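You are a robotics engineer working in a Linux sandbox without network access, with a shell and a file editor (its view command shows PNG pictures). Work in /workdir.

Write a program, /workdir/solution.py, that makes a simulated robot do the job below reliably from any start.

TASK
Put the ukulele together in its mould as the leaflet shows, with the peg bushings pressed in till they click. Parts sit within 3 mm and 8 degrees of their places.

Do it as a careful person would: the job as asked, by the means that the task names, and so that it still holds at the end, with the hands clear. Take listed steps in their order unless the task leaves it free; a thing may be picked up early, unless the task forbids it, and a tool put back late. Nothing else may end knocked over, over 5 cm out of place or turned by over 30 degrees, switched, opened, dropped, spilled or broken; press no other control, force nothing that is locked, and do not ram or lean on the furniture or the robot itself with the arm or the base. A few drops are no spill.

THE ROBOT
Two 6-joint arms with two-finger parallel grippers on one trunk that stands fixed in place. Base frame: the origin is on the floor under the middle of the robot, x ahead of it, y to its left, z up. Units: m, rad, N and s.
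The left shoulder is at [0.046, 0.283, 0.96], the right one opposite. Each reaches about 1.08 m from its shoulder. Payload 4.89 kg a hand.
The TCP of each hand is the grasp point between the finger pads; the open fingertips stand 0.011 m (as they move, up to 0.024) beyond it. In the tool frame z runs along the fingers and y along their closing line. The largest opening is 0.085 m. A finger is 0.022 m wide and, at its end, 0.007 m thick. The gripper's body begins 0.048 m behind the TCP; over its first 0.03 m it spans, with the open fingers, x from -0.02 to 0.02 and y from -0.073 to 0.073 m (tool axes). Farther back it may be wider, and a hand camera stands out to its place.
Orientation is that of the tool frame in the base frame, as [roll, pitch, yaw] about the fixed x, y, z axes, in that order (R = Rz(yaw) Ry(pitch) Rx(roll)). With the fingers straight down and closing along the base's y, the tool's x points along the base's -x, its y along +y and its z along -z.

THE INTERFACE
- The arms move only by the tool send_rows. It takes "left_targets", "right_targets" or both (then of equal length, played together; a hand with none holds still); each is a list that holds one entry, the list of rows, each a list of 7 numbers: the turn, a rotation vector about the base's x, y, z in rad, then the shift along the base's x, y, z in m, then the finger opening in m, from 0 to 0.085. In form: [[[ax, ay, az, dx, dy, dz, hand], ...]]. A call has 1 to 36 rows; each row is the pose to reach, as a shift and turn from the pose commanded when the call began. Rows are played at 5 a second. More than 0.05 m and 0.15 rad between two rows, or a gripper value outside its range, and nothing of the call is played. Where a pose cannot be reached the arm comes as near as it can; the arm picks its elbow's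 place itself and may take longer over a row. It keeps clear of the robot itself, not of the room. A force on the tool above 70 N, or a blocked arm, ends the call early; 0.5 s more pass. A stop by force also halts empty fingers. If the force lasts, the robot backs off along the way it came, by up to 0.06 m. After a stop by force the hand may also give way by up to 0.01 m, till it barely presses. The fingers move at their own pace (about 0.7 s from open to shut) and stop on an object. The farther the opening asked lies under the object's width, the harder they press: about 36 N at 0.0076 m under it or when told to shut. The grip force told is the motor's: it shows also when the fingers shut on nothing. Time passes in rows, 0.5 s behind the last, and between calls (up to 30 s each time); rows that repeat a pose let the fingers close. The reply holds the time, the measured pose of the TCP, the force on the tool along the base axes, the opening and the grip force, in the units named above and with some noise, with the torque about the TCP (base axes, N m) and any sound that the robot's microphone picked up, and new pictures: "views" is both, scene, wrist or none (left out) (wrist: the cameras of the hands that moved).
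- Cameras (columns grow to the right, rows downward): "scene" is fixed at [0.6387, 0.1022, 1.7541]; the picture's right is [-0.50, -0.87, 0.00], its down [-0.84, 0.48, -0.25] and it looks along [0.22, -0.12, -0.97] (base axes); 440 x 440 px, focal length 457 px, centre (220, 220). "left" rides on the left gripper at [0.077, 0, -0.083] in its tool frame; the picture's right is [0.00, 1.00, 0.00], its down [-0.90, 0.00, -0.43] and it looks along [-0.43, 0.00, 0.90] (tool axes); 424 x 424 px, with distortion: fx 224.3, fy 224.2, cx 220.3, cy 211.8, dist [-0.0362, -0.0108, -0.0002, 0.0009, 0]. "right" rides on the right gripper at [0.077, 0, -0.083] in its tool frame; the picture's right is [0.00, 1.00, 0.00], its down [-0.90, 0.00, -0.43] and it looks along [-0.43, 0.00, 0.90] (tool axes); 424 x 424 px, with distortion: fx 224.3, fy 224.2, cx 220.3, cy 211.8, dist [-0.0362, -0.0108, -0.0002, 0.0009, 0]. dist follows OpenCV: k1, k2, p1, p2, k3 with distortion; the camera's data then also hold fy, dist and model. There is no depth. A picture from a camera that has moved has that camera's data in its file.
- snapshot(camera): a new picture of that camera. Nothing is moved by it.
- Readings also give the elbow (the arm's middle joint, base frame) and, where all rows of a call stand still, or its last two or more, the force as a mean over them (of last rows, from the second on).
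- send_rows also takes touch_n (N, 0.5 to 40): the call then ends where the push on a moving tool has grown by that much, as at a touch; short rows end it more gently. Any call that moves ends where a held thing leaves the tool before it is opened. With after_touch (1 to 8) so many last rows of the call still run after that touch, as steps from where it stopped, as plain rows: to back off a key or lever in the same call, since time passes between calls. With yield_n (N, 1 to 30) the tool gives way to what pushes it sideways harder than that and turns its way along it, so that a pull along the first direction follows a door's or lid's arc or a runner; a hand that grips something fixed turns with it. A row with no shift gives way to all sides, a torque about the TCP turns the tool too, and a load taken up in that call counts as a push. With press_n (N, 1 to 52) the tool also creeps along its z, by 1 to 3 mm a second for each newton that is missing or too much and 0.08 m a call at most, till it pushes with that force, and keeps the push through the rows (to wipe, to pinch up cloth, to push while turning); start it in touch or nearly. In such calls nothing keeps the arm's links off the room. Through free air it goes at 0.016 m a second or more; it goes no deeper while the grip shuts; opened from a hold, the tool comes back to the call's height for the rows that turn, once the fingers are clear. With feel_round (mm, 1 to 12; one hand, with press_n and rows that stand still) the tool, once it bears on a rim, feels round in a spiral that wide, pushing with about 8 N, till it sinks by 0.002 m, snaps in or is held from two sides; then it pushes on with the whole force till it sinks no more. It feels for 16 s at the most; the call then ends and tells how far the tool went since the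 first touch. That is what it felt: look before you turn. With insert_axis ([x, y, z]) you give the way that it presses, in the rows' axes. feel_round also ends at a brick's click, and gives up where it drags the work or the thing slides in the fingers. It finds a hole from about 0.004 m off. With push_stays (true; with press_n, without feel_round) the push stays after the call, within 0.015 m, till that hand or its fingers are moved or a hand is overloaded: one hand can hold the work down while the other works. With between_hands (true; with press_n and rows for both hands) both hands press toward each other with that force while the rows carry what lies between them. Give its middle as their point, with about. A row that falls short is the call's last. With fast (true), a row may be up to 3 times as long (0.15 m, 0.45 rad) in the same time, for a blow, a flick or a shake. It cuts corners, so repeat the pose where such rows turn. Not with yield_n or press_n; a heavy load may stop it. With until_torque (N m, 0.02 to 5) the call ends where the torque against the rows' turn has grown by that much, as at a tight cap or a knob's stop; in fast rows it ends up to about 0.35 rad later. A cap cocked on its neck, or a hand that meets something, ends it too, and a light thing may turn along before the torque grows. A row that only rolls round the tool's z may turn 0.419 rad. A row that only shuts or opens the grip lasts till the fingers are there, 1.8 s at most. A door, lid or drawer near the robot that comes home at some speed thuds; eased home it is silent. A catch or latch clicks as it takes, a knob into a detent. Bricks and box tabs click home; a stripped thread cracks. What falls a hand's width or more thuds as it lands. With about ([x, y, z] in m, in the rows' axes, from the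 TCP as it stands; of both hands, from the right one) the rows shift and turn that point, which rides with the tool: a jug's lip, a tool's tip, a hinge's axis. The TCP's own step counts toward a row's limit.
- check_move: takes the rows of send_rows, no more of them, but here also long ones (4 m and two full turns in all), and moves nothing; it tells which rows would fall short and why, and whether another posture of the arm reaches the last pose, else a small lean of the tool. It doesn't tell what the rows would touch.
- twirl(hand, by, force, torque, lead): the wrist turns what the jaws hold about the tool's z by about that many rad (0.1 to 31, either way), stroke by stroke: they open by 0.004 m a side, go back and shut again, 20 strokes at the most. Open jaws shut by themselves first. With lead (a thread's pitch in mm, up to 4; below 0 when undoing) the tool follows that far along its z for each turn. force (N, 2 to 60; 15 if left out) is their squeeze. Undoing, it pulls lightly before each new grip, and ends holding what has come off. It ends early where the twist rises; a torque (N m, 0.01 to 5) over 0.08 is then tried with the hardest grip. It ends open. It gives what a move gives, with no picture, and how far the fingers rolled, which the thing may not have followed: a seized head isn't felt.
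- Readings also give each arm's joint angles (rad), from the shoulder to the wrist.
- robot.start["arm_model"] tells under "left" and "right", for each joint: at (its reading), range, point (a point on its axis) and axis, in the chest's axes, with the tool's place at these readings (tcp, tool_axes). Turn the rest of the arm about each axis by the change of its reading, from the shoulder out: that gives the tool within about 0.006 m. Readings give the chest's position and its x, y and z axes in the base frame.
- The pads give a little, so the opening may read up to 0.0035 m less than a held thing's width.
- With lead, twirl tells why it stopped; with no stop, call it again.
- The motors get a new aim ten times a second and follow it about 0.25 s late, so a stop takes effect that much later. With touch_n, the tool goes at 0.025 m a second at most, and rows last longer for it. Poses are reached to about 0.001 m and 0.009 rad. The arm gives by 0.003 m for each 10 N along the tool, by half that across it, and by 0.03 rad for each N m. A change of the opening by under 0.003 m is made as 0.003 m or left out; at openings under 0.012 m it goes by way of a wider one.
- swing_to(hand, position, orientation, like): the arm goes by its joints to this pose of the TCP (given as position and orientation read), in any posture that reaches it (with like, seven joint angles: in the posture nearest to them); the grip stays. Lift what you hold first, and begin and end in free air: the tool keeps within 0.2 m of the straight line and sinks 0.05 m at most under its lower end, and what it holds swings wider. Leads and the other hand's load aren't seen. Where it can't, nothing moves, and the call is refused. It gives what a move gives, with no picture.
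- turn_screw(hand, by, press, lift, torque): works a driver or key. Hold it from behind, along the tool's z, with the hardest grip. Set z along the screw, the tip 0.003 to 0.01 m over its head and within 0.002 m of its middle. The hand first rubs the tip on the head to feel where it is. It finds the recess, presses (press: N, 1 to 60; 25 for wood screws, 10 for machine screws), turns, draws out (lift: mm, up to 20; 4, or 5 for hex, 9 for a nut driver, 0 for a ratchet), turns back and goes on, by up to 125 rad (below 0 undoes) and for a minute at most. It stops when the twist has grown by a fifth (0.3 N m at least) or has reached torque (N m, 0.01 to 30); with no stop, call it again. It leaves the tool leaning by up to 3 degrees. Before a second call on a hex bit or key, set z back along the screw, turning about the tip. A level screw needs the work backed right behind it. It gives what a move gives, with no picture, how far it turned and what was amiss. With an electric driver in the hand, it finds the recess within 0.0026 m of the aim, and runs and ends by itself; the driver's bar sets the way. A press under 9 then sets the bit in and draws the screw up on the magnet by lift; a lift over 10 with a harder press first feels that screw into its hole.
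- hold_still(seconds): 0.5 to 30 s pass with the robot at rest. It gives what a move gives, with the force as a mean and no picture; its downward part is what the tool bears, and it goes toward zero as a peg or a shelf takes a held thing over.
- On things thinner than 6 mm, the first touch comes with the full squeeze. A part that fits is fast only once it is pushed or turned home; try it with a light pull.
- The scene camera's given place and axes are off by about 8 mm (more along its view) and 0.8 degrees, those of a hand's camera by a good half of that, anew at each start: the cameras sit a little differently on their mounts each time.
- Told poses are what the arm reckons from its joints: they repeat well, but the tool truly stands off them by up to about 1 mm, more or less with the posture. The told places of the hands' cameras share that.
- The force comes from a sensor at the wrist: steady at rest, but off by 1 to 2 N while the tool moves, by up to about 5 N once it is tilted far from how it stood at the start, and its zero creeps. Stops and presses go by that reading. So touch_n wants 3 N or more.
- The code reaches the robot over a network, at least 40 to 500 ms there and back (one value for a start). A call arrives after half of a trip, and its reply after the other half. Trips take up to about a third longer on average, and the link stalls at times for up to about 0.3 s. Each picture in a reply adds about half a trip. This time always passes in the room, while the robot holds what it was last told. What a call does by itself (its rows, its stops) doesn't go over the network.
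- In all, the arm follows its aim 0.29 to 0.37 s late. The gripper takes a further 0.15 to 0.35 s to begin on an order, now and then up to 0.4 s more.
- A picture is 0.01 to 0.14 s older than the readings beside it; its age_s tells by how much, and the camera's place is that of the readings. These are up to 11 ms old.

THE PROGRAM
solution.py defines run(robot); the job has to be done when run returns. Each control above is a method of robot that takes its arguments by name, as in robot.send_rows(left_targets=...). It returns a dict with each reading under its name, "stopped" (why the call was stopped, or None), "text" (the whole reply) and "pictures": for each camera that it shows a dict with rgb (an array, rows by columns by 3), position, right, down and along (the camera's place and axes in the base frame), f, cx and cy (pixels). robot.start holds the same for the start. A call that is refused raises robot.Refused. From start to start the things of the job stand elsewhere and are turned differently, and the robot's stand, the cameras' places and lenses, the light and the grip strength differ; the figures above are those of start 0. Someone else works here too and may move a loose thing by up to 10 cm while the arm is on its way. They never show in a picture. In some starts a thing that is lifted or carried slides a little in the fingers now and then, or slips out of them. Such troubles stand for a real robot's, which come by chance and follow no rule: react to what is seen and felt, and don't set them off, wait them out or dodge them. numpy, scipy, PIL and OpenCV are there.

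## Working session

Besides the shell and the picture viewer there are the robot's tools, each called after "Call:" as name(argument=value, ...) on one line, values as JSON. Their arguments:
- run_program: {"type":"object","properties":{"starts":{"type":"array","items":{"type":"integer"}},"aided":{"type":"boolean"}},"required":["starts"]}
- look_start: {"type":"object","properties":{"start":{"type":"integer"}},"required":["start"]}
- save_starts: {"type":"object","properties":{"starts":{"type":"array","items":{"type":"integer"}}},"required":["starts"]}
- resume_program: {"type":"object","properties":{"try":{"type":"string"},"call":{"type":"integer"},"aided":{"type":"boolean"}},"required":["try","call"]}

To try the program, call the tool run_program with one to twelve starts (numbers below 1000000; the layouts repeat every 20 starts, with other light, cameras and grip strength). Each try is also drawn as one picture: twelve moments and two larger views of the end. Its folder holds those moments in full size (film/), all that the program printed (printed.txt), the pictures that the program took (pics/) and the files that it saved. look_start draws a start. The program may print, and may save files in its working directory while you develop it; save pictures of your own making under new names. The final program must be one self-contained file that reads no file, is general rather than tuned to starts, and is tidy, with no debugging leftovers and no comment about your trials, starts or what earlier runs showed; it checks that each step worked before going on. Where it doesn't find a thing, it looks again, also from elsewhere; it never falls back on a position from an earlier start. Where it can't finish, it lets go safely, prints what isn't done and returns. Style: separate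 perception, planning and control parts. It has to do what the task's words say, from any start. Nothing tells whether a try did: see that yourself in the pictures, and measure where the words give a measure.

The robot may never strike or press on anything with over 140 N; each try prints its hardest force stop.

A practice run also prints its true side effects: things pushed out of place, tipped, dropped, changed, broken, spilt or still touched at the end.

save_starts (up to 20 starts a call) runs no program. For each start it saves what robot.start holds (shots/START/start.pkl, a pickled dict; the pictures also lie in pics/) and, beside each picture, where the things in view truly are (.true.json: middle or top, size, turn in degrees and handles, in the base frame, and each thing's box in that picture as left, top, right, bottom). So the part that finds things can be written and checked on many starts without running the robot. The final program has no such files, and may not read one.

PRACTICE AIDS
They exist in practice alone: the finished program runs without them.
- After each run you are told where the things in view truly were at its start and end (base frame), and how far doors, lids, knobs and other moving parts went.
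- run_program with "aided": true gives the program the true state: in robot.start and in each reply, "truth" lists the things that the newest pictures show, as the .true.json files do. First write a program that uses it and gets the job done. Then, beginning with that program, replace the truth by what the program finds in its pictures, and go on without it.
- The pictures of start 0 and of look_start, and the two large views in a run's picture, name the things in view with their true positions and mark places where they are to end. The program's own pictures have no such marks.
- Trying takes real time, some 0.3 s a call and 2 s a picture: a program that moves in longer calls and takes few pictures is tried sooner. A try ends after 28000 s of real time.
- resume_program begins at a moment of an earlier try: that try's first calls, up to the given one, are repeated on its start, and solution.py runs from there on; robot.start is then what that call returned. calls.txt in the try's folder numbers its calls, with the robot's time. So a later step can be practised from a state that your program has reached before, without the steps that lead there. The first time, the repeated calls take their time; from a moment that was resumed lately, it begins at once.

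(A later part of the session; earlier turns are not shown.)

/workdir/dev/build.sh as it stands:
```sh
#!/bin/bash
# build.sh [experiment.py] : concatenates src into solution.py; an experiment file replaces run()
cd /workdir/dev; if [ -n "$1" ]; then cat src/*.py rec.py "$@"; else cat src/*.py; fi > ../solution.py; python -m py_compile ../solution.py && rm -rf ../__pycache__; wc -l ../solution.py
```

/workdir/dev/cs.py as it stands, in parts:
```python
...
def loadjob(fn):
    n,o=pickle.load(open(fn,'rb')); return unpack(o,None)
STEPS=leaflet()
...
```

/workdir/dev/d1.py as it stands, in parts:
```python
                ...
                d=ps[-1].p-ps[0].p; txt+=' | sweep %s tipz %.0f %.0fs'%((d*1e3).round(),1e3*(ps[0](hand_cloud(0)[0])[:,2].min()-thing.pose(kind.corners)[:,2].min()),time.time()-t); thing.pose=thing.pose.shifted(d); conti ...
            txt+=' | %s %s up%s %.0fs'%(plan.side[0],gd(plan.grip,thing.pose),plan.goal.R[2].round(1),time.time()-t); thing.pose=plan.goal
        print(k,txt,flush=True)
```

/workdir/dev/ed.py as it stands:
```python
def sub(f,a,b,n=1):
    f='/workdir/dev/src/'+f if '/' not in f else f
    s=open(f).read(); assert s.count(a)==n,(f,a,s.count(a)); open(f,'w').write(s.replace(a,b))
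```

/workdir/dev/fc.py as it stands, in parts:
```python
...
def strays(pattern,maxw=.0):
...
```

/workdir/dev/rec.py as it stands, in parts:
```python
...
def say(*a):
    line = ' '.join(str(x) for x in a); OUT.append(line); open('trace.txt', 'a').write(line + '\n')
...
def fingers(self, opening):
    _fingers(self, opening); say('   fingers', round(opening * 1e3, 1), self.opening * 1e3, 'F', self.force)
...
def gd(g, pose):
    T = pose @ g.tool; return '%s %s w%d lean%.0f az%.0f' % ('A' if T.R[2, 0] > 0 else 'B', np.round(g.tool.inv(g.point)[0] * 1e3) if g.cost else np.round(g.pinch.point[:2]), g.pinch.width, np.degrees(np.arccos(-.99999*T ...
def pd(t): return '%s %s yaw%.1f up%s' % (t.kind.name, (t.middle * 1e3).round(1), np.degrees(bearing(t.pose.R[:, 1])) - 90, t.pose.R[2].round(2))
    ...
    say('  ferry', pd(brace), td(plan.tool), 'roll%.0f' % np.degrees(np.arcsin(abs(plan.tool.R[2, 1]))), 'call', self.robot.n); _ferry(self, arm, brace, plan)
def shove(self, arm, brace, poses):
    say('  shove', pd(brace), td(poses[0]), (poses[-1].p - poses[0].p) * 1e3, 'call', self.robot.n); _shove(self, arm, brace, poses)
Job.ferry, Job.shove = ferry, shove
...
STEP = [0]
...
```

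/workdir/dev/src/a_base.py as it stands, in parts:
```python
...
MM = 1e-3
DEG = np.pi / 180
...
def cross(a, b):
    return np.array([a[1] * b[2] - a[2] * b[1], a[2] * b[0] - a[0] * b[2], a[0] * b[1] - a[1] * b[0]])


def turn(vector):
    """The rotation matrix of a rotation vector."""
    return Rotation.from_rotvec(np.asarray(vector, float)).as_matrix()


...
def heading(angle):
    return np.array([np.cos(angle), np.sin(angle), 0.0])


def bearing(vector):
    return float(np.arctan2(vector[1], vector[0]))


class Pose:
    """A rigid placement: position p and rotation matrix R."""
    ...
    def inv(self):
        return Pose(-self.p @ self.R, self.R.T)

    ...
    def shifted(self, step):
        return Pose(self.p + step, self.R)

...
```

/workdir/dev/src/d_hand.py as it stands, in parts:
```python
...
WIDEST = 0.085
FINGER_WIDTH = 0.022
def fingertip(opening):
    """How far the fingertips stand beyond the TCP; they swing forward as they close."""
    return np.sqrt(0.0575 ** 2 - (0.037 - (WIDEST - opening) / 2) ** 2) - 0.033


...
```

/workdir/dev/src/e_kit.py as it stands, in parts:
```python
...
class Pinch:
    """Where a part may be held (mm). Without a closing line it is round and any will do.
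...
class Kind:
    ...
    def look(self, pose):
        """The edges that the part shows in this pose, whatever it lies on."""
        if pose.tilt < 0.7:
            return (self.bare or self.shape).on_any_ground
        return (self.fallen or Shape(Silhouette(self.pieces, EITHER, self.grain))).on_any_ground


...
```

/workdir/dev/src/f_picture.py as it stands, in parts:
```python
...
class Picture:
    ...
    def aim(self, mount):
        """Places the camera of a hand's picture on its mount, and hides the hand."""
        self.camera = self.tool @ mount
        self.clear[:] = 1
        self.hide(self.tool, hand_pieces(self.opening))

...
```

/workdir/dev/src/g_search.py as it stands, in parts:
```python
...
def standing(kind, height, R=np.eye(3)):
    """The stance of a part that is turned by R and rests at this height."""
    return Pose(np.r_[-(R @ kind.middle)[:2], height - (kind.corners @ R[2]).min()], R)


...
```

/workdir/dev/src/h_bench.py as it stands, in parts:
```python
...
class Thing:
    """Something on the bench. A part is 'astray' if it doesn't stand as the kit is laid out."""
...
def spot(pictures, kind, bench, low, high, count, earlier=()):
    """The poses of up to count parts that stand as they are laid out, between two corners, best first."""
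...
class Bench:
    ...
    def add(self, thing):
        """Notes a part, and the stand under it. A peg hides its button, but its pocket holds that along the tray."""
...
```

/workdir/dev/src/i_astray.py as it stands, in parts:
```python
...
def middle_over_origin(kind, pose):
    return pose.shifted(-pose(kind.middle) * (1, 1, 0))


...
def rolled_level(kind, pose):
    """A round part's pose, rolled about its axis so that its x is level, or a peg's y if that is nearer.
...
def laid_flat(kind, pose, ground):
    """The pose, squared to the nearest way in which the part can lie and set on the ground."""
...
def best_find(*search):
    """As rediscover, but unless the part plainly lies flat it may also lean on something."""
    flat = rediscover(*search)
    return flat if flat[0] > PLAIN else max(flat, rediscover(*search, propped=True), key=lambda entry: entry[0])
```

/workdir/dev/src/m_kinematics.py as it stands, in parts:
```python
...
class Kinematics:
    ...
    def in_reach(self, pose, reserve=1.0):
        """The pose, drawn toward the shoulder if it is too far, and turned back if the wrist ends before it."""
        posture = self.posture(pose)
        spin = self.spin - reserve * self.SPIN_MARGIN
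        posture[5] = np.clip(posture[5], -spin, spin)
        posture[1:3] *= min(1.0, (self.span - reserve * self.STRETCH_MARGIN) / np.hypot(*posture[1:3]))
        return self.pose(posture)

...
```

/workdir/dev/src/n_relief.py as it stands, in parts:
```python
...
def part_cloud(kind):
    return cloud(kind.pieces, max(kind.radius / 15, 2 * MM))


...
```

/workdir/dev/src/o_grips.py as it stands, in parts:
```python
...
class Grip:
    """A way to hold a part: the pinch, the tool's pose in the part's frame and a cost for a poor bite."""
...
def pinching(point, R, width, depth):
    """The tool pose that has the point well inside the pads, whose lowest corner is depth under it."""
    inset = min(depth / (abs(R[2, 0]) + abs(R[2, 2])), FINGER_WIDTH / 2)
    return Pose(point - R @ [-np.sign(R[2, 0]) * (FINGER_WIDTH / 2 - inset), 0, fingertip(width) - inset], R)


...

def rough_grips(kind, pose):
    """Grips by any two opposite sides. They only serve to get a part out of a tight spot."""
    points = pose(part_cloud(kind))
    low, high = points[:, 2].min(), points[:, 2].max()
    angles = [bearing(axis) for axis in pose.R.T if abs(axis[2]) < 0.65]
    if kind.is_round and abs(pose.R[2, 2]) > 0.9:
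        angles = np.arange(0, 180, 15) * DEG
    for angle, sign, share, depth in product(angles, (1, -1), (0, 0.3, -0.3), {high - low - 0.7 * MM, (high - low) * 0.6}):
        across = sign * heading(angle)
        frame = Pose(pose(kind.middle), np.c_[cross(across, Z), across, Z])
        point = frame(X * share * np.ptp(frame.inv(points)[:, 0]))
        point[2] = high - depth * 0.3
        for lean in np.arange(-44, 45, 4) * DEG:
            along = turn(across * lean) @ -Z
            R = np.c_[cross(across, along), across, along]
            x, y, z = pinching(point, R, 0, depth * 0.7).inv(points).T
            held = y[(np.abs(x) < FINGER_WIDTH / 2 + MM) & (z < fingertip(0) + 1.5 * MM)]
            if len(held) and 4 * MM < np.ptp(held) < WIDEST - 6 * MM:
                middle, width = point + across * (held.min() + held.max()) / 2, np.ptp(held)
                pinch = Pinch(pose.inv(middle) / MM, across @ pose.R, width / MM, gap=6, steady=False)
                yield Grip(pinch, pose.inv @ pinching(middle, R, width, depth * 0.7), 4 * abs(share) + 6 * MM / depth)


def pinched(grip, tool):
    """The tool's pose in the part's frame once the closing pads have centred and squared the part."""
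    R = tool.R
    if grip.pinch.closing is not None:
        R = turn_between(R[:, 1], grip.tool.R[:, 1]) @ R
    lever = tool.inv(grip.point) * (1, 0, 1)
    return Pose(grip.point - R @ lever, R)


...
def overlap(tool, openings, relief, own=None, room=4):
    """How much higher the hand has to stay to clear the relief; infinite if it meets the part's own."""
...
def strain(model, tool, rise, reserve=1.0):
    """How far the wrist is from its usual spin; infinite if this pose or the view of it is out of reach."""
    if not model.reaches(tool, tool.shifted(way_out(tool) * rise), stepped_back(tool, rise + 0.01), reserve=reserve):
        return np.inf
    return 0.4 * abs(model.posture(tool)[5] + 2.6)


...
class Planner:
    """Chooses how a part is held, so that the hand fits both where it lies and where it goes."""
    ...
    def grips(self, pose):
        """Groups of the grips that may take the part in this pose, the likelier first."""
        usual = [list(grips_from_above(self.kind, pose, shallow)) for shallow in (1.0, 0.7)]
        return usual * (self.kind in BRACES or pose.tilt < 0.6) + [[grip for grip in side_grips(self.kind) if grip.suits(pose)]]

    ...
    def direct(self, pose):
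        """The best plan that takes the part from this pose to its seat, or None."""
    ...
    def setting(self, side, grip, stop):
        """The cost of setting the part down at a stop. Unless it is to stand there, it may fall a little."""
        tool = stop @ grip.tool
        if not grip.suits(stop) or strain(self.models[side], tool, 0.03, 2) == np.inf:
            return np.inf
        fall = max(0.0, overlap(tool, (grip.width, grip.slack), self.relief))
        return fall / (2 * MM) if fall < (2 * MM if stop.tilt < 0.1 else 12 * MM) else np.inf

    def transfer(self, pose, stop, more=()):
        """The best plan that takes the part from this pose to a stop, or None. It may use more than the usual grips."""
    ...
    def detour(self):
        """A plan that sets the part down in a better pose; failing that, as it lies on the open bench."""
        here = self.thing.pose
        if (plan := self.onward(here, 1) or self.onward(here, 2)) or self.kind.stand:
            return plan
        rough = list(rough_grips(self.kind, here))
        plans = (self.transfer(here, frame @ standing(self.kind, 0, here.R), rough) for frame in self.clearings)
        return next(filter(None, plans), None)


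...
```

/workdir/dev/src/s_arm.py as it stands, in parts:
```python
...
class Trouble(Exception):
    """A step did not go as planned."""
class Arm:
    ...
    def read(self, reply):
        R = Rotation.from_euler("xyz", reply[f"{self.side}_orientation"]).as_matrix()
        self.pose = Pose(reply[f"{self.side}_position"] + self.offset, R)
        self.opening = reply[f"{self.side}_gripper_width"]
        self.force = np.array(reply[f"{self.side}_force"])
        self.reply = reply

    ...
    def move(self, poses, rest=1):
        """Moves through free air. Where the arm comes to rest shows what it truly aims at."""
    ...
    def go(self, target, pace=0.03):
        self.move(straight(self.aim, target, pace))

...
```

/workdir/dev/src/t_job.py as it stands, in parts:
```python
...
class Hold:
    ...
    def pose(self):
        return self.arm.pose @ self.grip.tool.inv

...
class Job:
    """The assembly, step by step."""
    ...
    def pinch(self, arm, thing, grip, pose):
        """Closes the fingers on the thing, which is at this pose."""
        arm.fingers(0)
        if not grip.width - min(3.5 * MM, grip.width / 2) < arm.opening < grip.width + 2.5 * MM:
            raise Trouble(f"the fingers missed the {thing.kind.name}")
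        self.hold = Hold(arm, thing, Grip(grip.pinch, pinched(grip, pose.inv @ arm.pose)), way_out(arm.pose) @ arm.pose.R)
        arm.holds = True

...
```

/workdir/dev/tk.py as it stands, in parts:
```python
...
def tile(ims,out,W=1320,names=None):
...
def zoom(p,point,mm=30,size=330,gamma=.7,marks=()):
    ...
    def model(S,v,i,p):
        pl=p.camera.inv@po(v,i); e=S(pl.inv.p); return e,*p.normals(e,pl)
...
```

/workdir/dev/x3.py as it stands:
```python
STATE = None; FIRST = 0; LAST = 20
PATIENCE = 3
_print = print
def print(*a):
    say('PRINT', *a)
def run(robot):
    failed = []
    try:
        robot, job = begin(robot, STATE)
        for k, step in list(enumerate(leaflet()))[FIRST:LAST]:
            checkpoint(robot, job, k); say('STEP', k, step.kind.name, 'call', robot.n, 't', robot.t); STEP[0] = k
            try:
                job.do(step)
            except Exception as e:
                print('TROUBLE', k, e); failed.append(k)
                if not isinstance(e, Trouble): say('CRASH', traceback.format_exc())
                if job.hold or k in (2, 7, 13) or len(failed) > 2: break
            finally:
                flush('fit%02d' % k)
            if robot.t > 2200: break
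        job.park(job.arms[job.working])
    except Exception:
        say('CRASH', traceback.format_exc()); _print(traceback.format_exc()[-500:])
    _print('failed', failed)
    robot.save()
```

```bash
cd /workdir/dev; python - <<'E'
from ed import sub
sub('o_grips.py','''        """A plan that sets the part down in a better pose; failing that, as it lies on the open bench."""''',
'''        """A plan that sets the part down on its way; failing that, more upright or as it lies on the open bench."""''')
sub('o_grips.py','''        plans = (self.transfer(here, frame @ standing(self.kind, 0, here.R), rough) for frame in self.clearings)
        return next(filter(None, plans), None)''','''        stops = [stop for stop in self.stops if stop.tilt < here.tilt - 1]
        stops += [frame @ standing(self.kind, 0, here.R) for frame in self.clearings]
        return next(filter(None, (self.transfer(here, stop, rough) for stop in stops)), None)''')
s=open('d1.py').read()
s=s.replace("thing.pose=plan.goal\n","thing.pose=rolled_level(kind,laid_flat(kind,plan.goal,ground))\n")
open('d1.py','w').write(s)
E
./build.sh x3.py; (timeout 280 python d1.py /workdir/runs/040_start131/state00.pkl 1 9 > d1a.out 2>&1 &)
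cat > d3.py <<'E'
__name__='x'; exec(open('/workdir/dev/fc.py').read())
for n,kind,P,b,album,c,yaw,tilt in strays('040_start123'):
    if n not in ('123:69','123:204','123:185'): continue
    st=[x for x in STEPS if x.kind is kind][0]; sc,th=best_find(P,kind,b,c,b.mould@st.seat,.05)
    job=loadjob('/workdir/runs/040_start123/state00.pkl'); b.things.append(th)
    t=time.time(); Pl=Planner(b,job.models,th,st,b.mould); plan=Pl.direct(th.pose); print(n,pd(th),sc, 'direct',plan and (plan.side,gd(plan.fetch or plan.grip,th.pose),gd(plan.grip,plan.goal)),time.time()-t,flush=True)
    if not plan:
        plan=Pl.detour(); print('   detour',plan and (plan.side,gd(plan.grip,th.pose),gd(plan.grip,plan.goal),pd(Thing(kind,plan.goal))),time.time()-t,flush=True)
E
timeout 500 python d3.py; cut -c1-260 d1a.out
```

```text
2947 ../solution.pyTraceback (most recent call last):
  File "/workdir/dev/d3.py", line 1, in <module>
    __name__='x'; exec(open('/workdir/dev/fc.py').read())
                  ~~~~^^^^^^^^^^^^^^^^^^^^^^^^^^^^^^^^^^^
  File "<string>", line 2, in <module>
  File "<string>", line 1, in <module>
  File "<string>", line 3, in <module>
  File "/workdir/dev/src/e_kit.py", line 21, in <module>
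    @dataclass(eq=False)
     ~~~~~~~~~^^^^^^^^^^
    return _process_class(cls, init, repr, eq, order, unsafe_hash,
                          frozen, match_args, kw_only, slots,
                          weakref_slot)
    and _is_type(type, cls, dataclasses, dataclasses.KW_ONLY,
        ~~~~~~~~^^^^^^^^^^^^^^^^^^^^^^^^^^^^^^^^^^^^^^^^^^^^^
                 _is_kw_only))):
                 ^^^^^^^^^^^^
    ns = sys.modules.get(cls.__module__).__dict__
         ^^^^^^^^^^^^^^^^^^^^^^^^^^^^^^^^^^^^^^^^
AttributeError: 'NoneType' object has no attribute '__dict__'. Did you mean: '__dir__'?
```

```bash
cd /workdir/dev; sed -i "1s/.*/exec(open('\/workdir\/dev\/fc.py').read().split('if __name__')[0])/" d3.py; timeout 500 python d3.py; cut -c1-260 d1a.out
```

```text
123:69 short brace [932.4 -49.5 786.3] yaw-90.3 up[-0.88 -0.45  0.14] 0.6310700406288642 direct None 0.39322328567504883
   detour ('right', 'A 0.0 w47 lean8 az90', 'A 0.0 w47 lean8 az-0', 'short brace [714.8  45.9 771.2] yaw-180.2 up[-0.88 -0.45  0.14]') 36.899555683135986
123:185 long brace [ 974.1 -181.1  780. ] yaw-88.4 up[-0.16  0.22  0.96] 0.7844462109167991 direct ('right', 'A [0 0] w7 lean43 az14', 'A [0 0] w7 lean29 az0') 0.06118631362915039
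123:204 long brace [ 975.2 -181.1  785.9] yaw88.6 up[-0.01 -0.34  0.94] 0.9803921568627452 direct ('right', 'A [0 0] w7 lean46 az-2', 'A [0 0] w7 lean26 az0') 0.07055878639221191
9 peg bushing [ 839.  -115.5  744.9] yaw-90.0 up[ 0.  0. -1.] | l A -6.0 w12 lean12 az-0 up[ 0.  0. -1.] 34s | l A -9.0 w7 lean50 az180 up[0. 1. 0.] 25s | l A -6.0 w12 lean46 az-180 up[0. 0. 1.] 0s | DIRECT 0s
9 peg bushing [934.1 192.  757.3] yaw-57.8 up[0.   0.95 0.33] | NONE 29s
```

```bash
cd /workdir/dev; python - <<'E'
from ed import sub
sub('o_grips.py','if abs(axis[2]) < 0.65]','if abs(axis[2]) < 0.36]')
E
./build.sh x3.py; cat > d3.py <<'E'
exec(open('/workdir/dev/fc.py').read().split('if __name__')[0])
for n,kind,P,b,album,c,yaw,tilt in strays('040_start123'):
    if n not in ('123:69',): continue
    st=[x for x in STEPS if x.kind is kind][0]; sc,th=best_find(P,kind,b,c,b.mould@st.seat,.05)
    job=loadjob('/workdir/runs/040_start123/state00.pkl'); b.things.append(th); print(th.pose(np.array([[0,-.061,.006],[0,.061,.006]]))*1e3, th.pose.R)
    Pl=Planner(b,job.models,th,st,b.mould)
    for side in ('left','right'):
      for g in Pl.grips(th.pose)[0]:
        T=th.pose@g.tool; s=strain(job.models[side],T,.045)
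        if s<np.inf and (o:=overlap(T,(g.width,g.opening),Pl.relief,Pl.own))<0.003 and g.pinch.point[1]%20==0: print(side,gd(g,th.pose),'%.1f'%(o*1e3),sum(Pl.setting(side,g,s)<np.inf for s in Pl.stops),end=' | ')
    ims=[zoom(p,c,90,400,marks=[(kind.look(th.pose),th.pose)]) for p in P]; tile(ims,'a',W=1250); break
E
timeout 500 python d3.py; cut -c1-260 d1a.out
```

```text
2947 ../solution.py
[[878.02 -49.44 813.95]
 [986.75 -49.94 758.62]] [[-0.45  0.89  0.07]
 [-0.16 -0.   -0.99]
 [-0.88 -0.45  0.14]]
left A [  0 -40] w11 lean20 az-20 3.0 9 | left A [  0 -40] w11 lean23 az-15 2.8 6 | left A [  0 -40] w11 lean27 az-12 2.6 5 | left A [  0 -40] w11 lean31 az-10 2.4 3 | left A [  0 -40] w11 lean35 az-8 2.2 3 | left A [  0 -40] w11 lean39 az-6 2.1 0 | left A [  0 -40] w11 lean43 az-5 2.3 0 | left A [  0 -40] w11 lean47 az-4 2.2 0 | left B [  0 -40] w11 lean47 az-4 2.1 0 | left B [  0 -40] w11 lean43 az-5 2.2 0 | left B [  0 -40] w11 lean39 az-6 2.3 0 | left B [  0 -40] w11 lean35 az-8 2.5 0 | left B [  0 -40] w11 lean31 az-10 2.7 0 | left B [  0 -40] w11 lean27 az-12 2.9 0 | right A [  0 -40] w11 lean20 az-20 3.0 9 | right A [  0 -40] w11 lean23 az-15 2.8 7 | right A [  0 -40] w11 lean27 az-12 2.6 7 | right A [  0 -40] w11 lean31 az-10 2.4 6 | right A [  0 -40] w11 lean35 az-8 2.2 4 | right A [  0 -40] w11 lean39 az-6 2.1 0 | right A [  0 -40] w11 lean43 az-5 2.3 0 | right B [  0 -40] w11 lean47 az-4 2.1 0 | right B [  0 -40] w11 lean43 az-5 2.2 0 | right B [  0 -40] w11 lean39 az-6 2.3 0 | right B [  0 -40] w11 lean35 az-8 2.5 0 | right B [  0 -40] w11 lean31 az-10 2.7 0 | right B [  0 -40] w11 lean27 az-12 2.9 0 | 9 peg bushing [ 839.  -115.5  744.9] yaw-90.0 up[ 0.  0. -1.] | l A -6.0 w12 lean12 az-0 up[ 0.  0. -1.] 34s | l A -9.0 w7 lean50 az180 up[0. 1. 0.] 25s | l A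 -6.0 w12 lean46 az-180 up[0. 0. 1.] 0s | DIRECT 0s
9 peg bushing [934.1 192.  757.3] yaw-57.8 up[0.   0.95 0.33] | NONE 29s
```

View /workdir/v/a.png

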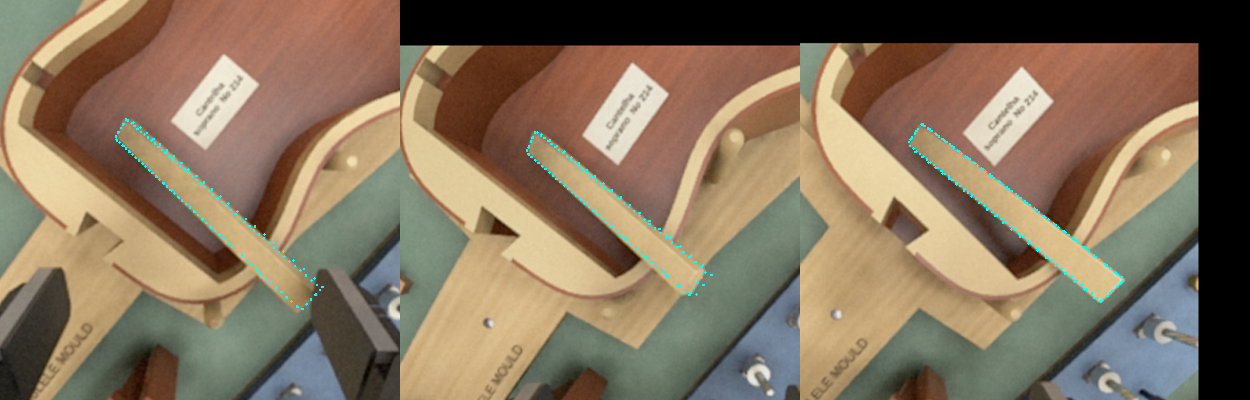

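```bash
cd /workdir/dev; pkill -f d1.py; python - <<'E'
import re
s=open('src/o_grips.py').read()
a=s.index('def rough_grips'); b=s.index('def pinched')
s=s[:a]+'''def rough_grips(kind, pose):
    """Grips by any two opposite sides. They only serve to get a part out of a tight spot."""
    points = pose(part_cloud(kind))
    angles = [bearing(axis) for axis in pose.R.T if abs(axis[2]) < 0.36]
    if kind.is_round and abs(pose.R[2, 2]) > 0.9:
        angles = np.arange(0, 180, 15) * DEG
    for angle, sign, share, bite in product(angles, (1, -1), (0, 0.25, -0.25, 0.42, -0.42), (1.0, 0.6)):
        across = sign * heading(angle)
        frame = Pose(pose(kind.middle).round(6) * (1, 1, 0), np.c_[cross(across, Z), across, Z])
        local = frame.inv(points)
        place = share * np.ptp(local[:, 0])
        heights = local[np.abs(local[:, 0] - place) < 5 * MM, 2]
        depth = max(bite * np.ptp(heights) - 0.7 * MM, MM)
        point = frame(np.array([place, 0, heights.max() - 0.3 * depth]))
        for lean in np.arange(-44, 45, 4) * DEG:
            along = turn(across * lean) @ -Z
            R = np.c_[cross(across, along), across, along]
            x, y, z = pinching(point, R, 0, 0.7 * depth).inv(points).T
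            held = y[(np.abs(x) < FINGER_WIDTH / 2 + MM) & (z < fingertip(0) + 1.5 * MM)]
            if len(held) and 4 * MM < (width := np.ptp(held)) < WIDEST - 6 * MM:
                middle = point + across * (held.min() + width / 2)
                pinch = Pinch(pose.inv(middle) / MM, across @ pose.R, width / MM, gap=6, steady=False)
                yield Grip(pinch, pose.inv @ pinching(middle, R, width, 0.7 * depth), 5 * abs(share) + 6 * MM / depth)


'''+s[b:]
s=s.replace('pose(kind.middle).round(6) * (1, 1, 0)','pose(kind.middle) * (1, 1, 0)')
s=s.replace('''        stops += [frame @ standing(self.kind, 0, here.R) for frame in self.clearings]''','''        stops += [frame @ standing(self.kind, 0, laid_flat(self.kind, here, self.relief).R) for frame in self.clearings]''')
open('src/o_grips.py','w').write(s)
E
./build.sh x3.py; cat > d3.py <<'E'
exec(open('/workdir/dev/fc.py').read().split('if __name__')[0])
for n,kind,P,b,album,c,yaw,tilt in strays('040_start123'):
    if n not in ('123:69',): continue
    st=[x for x in STEPS if x.kind is kind][0]; sc,th=best_find(P,kind,b,c,b.mould@st.seat,.05)
    job=loadjob('/workdir/runs/040_start123/state00.pkl'); b.things.append(th)
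    for hop in range(4):
        t=time.time(); Pl=Planner(b,job.models,th,st,b.mould); plan=Pl.direct(th.pose); print(n,pd(th),sc, 'direct',plan and (plan.side,gd(plan.fetch or plan.grip,th.pose),gd(plan.grip,plan.goal)),time.time()-t,flush=True)
        if plan: break
        plan=Pl.detour(); print('   detour',plan and (plan.side,gd(plan.grip,th.pose),gd(plan.grip,plan.goal),pd(Thing(kind,plan.goal))),time.time()-t,flush=True)
        th.pose=plan.goal
    break
E
(timeout 400 python d1.py /workdir/runs/040_start131/state00.pkl 5 17 12 2 7 > d1a.out 2>&1 &) ; timeout 500 python d3.py; sleep 150; cut -c1-260 d1a.out | grep -v "\] | DIRECT"
```

```text
2949 ../solution.py
123:69 short brace [932.4 -49.5 786.3] yaw-90.3 up[-0.88 -0.45  0.14] 0.6310700406288642 direct None 0.24959516525268555
   detour ('right', 'B 7.0 w11 lean8 az4', 'B 7.0 w11 lean36 az-74', 'short brace [714.8  45.9 743.1] yaw-178.0 up[-1. -0.  0.]') 23.915348291397095
123:69 short brace [714.8  45.9 743.1] yaw-178.0 up[-1. -0.  0.] 0.6310700406288642 direct ('right', 'B [ 0 40] w11 lean34 az92', 'A [  0 -10] w7 lean26 az0') 0.5769257545471191
17 bridge pin [769.3 -14.4 757.3] yaw0.0 up[0.   1.   0.07] | l B 0.0 w7 lean1 az90 up[0.  1.  0.1] 0s | DIRECT 0s
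17 bridge pin [ 906.6 -148.8  810. ] yaw7.4 up[0.   1.   0.07] | r A -9.0 w4 lean12 az97 up[0.  1.  0.1] 4s | DIRECT 0s
17 bridge pin [ 874.8 -116.3  755.2] yaw14.3 up[0.   1.   0.07] | sweep [-10. -17.   0.] tipz 1 6s | sweep [ 0. 45.  0.] tipz 1 5s | l A -7.0 w30 lean16 az14 up[0.  1.  0.1] 4s | DIRECT 0s
17 bridge pin [ 926.3 -136.7  810. ] yaw-199.8 up[0.   1.   0.07] | r A 0.0 w7 lean4 az70 up[0.  1.  0.1] 1s | DIRECT 0s
17 bridge pin [ 929.8 -185.2  810. ] yaw61.3 up[0.   1.   0.07] | r A -7.0 w30 lean40 az61 up[0.  1.  0.1] 5s | DIRECT 0s
17 bridge pin [ 962.8 -187.6  810. ] yaw-248.2 up[0.   1.   0.07] | r A -9.0 w4 lean28 az22 up[0.  1.  0.1] 4s | l B 0.0 w7 lean1 az-68 up[0.  1.  0.1] 0s | DIRECT 0s
17 bridge pin [816.4   7.1 757.3] yaw-223.0 up[0.   1.   0.07] | l B 0.0 w7 lean1 az-133 up[0.  1.  0.1] 0s | DIRECT 0s
17 bridge pin [ 958.8 -133.8  810. ] yaw19.6 up[0.   1.   0.07] | sweep [-45.   0.   0.] tipz 1 5s | r B 6.0 w7 lean16 az110 up[0.  1.  0.1] 0s | DIRECT 0s
12 fretboard [ 648.2 -147.   742.6] yaw83.3 up[0. 0. 1.] | l B [0 0] w41 lean2 az83 up[-0. -0.  1.] 1s | DIRECT 0s
12 fretboard [855.7  31.3 742.6] yaw86.5 up[0. 0. 1.] | sweep [ 0. 45.  0.] tipz 1 1s | l B [20  0] w42 lean2 az87 up[-0. -0.  1.] 0s | DIRECT 0s
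12 fretboard [ 660.7 -107.8  742.6] yaw-266.0 up[0. 0. 1.] | sweep [-22. -39.   0.] tipz 1 2s | l B [0 0] w41 lean2 az94 up[-0. -0.  1.] 1s | DIRECT 0s
12 fretboard [960.1  47.4 809.4] yaw-90.5 up[0. 0. 1.] | sweep [-20.   0.   0.] tipz 1 1s | DIRECT 0s
12 fretboard [ 736.7 -123.2  742.6] yaw-268.0 up[0. 0. 1.] | NONE 1s
```

```bash
cd /workdir/dev; pkill -f d1.py; python - <<'E'
s=open('x3.py').read()
s=s.replace("STATE = None; FIRST = 0; LAST = 20\nPATIENCE = 3","STATE = None; FIRST = 0; LAST = 2; DROPS = 0.0; LIMIT = 1000\nPATIENCE = 4")
s=s.replace("'t', robot.t); STEP","'t', robot.t, 'cpu %.0f MB %d' % (time.process_time(), resource.getrusage(0).ru_maxrss // 1024)); STEP")
s=s.replace("robot.t > 2200","robot.t > LIMIT")
s=s.replace("_print = print","""import resource
_carry = Job.carry; DROPPED = set(); DICE = []
def carry(self, target):
    if not DICE: DICE.append(np.random.default_rng(int(self.bench.mould.p[0] * 1e8) % 100000))
    k = STEP[0]
    if k in DROPPED: return _carry(self, target)
    DROPPED.add(k)
    if DICE[0].uniform() >= DROPS * {0: .7, 1: .7, 2: 1.5, 7: 1.5, 12: 1.5, 13: 1.5, 14: 1.5, 15: 1.5}.get(k, .6): return _carry(self, target)
    arm = self.hold.arm; share = DICE[0].choice([0.1, 0.2, DICE[0].uniform(.2, .9), 0.95, 1.0]); move = arm.move
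    def cut(poses, rest=1):
        del arm.move
        arm.move(poses[:max(3, int(len(poses) * share))]); at = arm.pose
        arm.holds = False; arm.fingers(arm.opening + 0.008); arm.go(arm.model.in_reach(arm.aim.shifted(Z * 0.03))); arm.fingers(0); arm.held_at = at
        say('  FORCED', share); raise Trouble('the part slipped out of the fingers')
    arm.move = cut
    _carry(self, target)
Job.carry = carry
_print = print""")
open('x3.py','w').write(s)
s=open('rec.py').read()
s=s.replace("def shove(self, arm, brace, poses):\n    say('  shove'","def shove(self, arm, brace, poses):\n    say('  shove'")
open('rec.py','w').write(s)
E
./build.sh x3.py; python p1.py /workdir/runs/040_start131/state00.pkl 2>&1 | tail -22 | cut -c1-150; rm -rf old/src_041; cp -r src old/src_041
```

```text
2966 ../solution.py
0 short brace left A [0 0] w7 lean30 az0 0.3s 0.2s rows 66 step 10 0.10 reach True minclear 5.0 gap med 8 max 68
   fetch rows 37 step 10 0.02 reach True minclear 6.0 gap med 9 max 53 [0.76 0.2  0.76]
1 long brace right A [  0 -10] w7 lean34 az0 2.0s 0.1s rows 56 step 10 0.10 reach True minclear 5.0 gap med 11 max 37
2 soundboard left A [34. 24.] w67 lean38 az-26 0.5s 0.1s rows 47 step 10 0.00 reach True minclear 5.0 gap med 9 max 44
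3 tuning peg left A [0 0] w13 lean26 az-30 0.4s 0.2s rows 44 step 10 0.00 reach True minclear 5.0 gap med 6 max 58
4 tuning peg left A [0 0] w13 lean26 az-30 0.2s 0.1s rows 39 step 10 0.00 reach True minclear 5.0 gap med 6 max 54
5 tuning peg left A [0 0] w13 lean26 az-30 0.2s 0.1s rows 44 step 10 0.00 reach True minclear 5.0 gap med 6 max 55
6 tuning peg left A [0 0] w13 lean18 az-60 0.2s 0.1s rows 48 step 10 0.00 reach True minclear 6.0 gap med 6 max 58
7 neck left A [-115    0] w39 lean38 az-90 0.1s 0.0s rows 15 step 10 0.00 reach True minclear 6.0 gap med 27 max 42
8 peg bushing left A [0 0] w12 lean26 az-30 0.4s 0.1s rows 61 step 10 0.01 reach True minclear 6.0 gap med 13 max 66
9 peg bushing left A [0 0] w12 lean26 az-30 0.2s 0.1s rows 63 step 10 0.02 reach True minclear 6.0 gap med 8 max 67
10 peg bushing left A [0 0] w12 lean26 az-30 0.2s 0.2s rows 68 step 10 0.01 reach True minclear 6.0 gap med 12 max 66
11 peg bushing left A [0 0] w12 lean26 az-30 0.2s 0.1s rows 70 step 10 0.01 reach True minclear 6.0 gap med 9 max 67
12 fretboard left A [0 0] w41 lean42 az-90 0.5s 0.1s rows 50 step 10 0.00 reach True minclear 5.0 gap med 13 max 68
13 bridge right A [0 0] w24 lean26 az0 0.6s 0.1s rows 61 step 10 0.10 reach True minclear 6.0 gap med 7 max 60
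14 nut left A [0 0] w4 lean26 az0 0.2s 0.1s rows 56 step 10 0.10 reach True minclear 6.0 gap med 9 max 66
15 saddle right A [0 0] w3 lean26 az0 0.3s 0.1s rows 21 step 10 0.10 reach True minclear 5.0 gap med 13 max 61
16 bridge pin right A [0 0] w7 lean14 az-15 0.7s 0.1s rows 42 step 10 0.01 reach True minclear 6.0 gap med 6 max 61
17 bridge pin right A [0 0] w7 lean10 az0 0.4s 0.1s rows 38 step 10 0.00 reach True minclear 5.0 gap med 6 max 61
18 bridge pin right A [0 0] w7 lean10 az-30 0.5s 0.1s rows 33 step 10 0.01 reach True minclear 5.0 gap med 6 max 59
19 bridge pin right A [0 0] w7 lean6 az-30 0.3s 0.1s rows 28 step 10 0.01 reach True minclear 5.0 gap med 7 max 61
```

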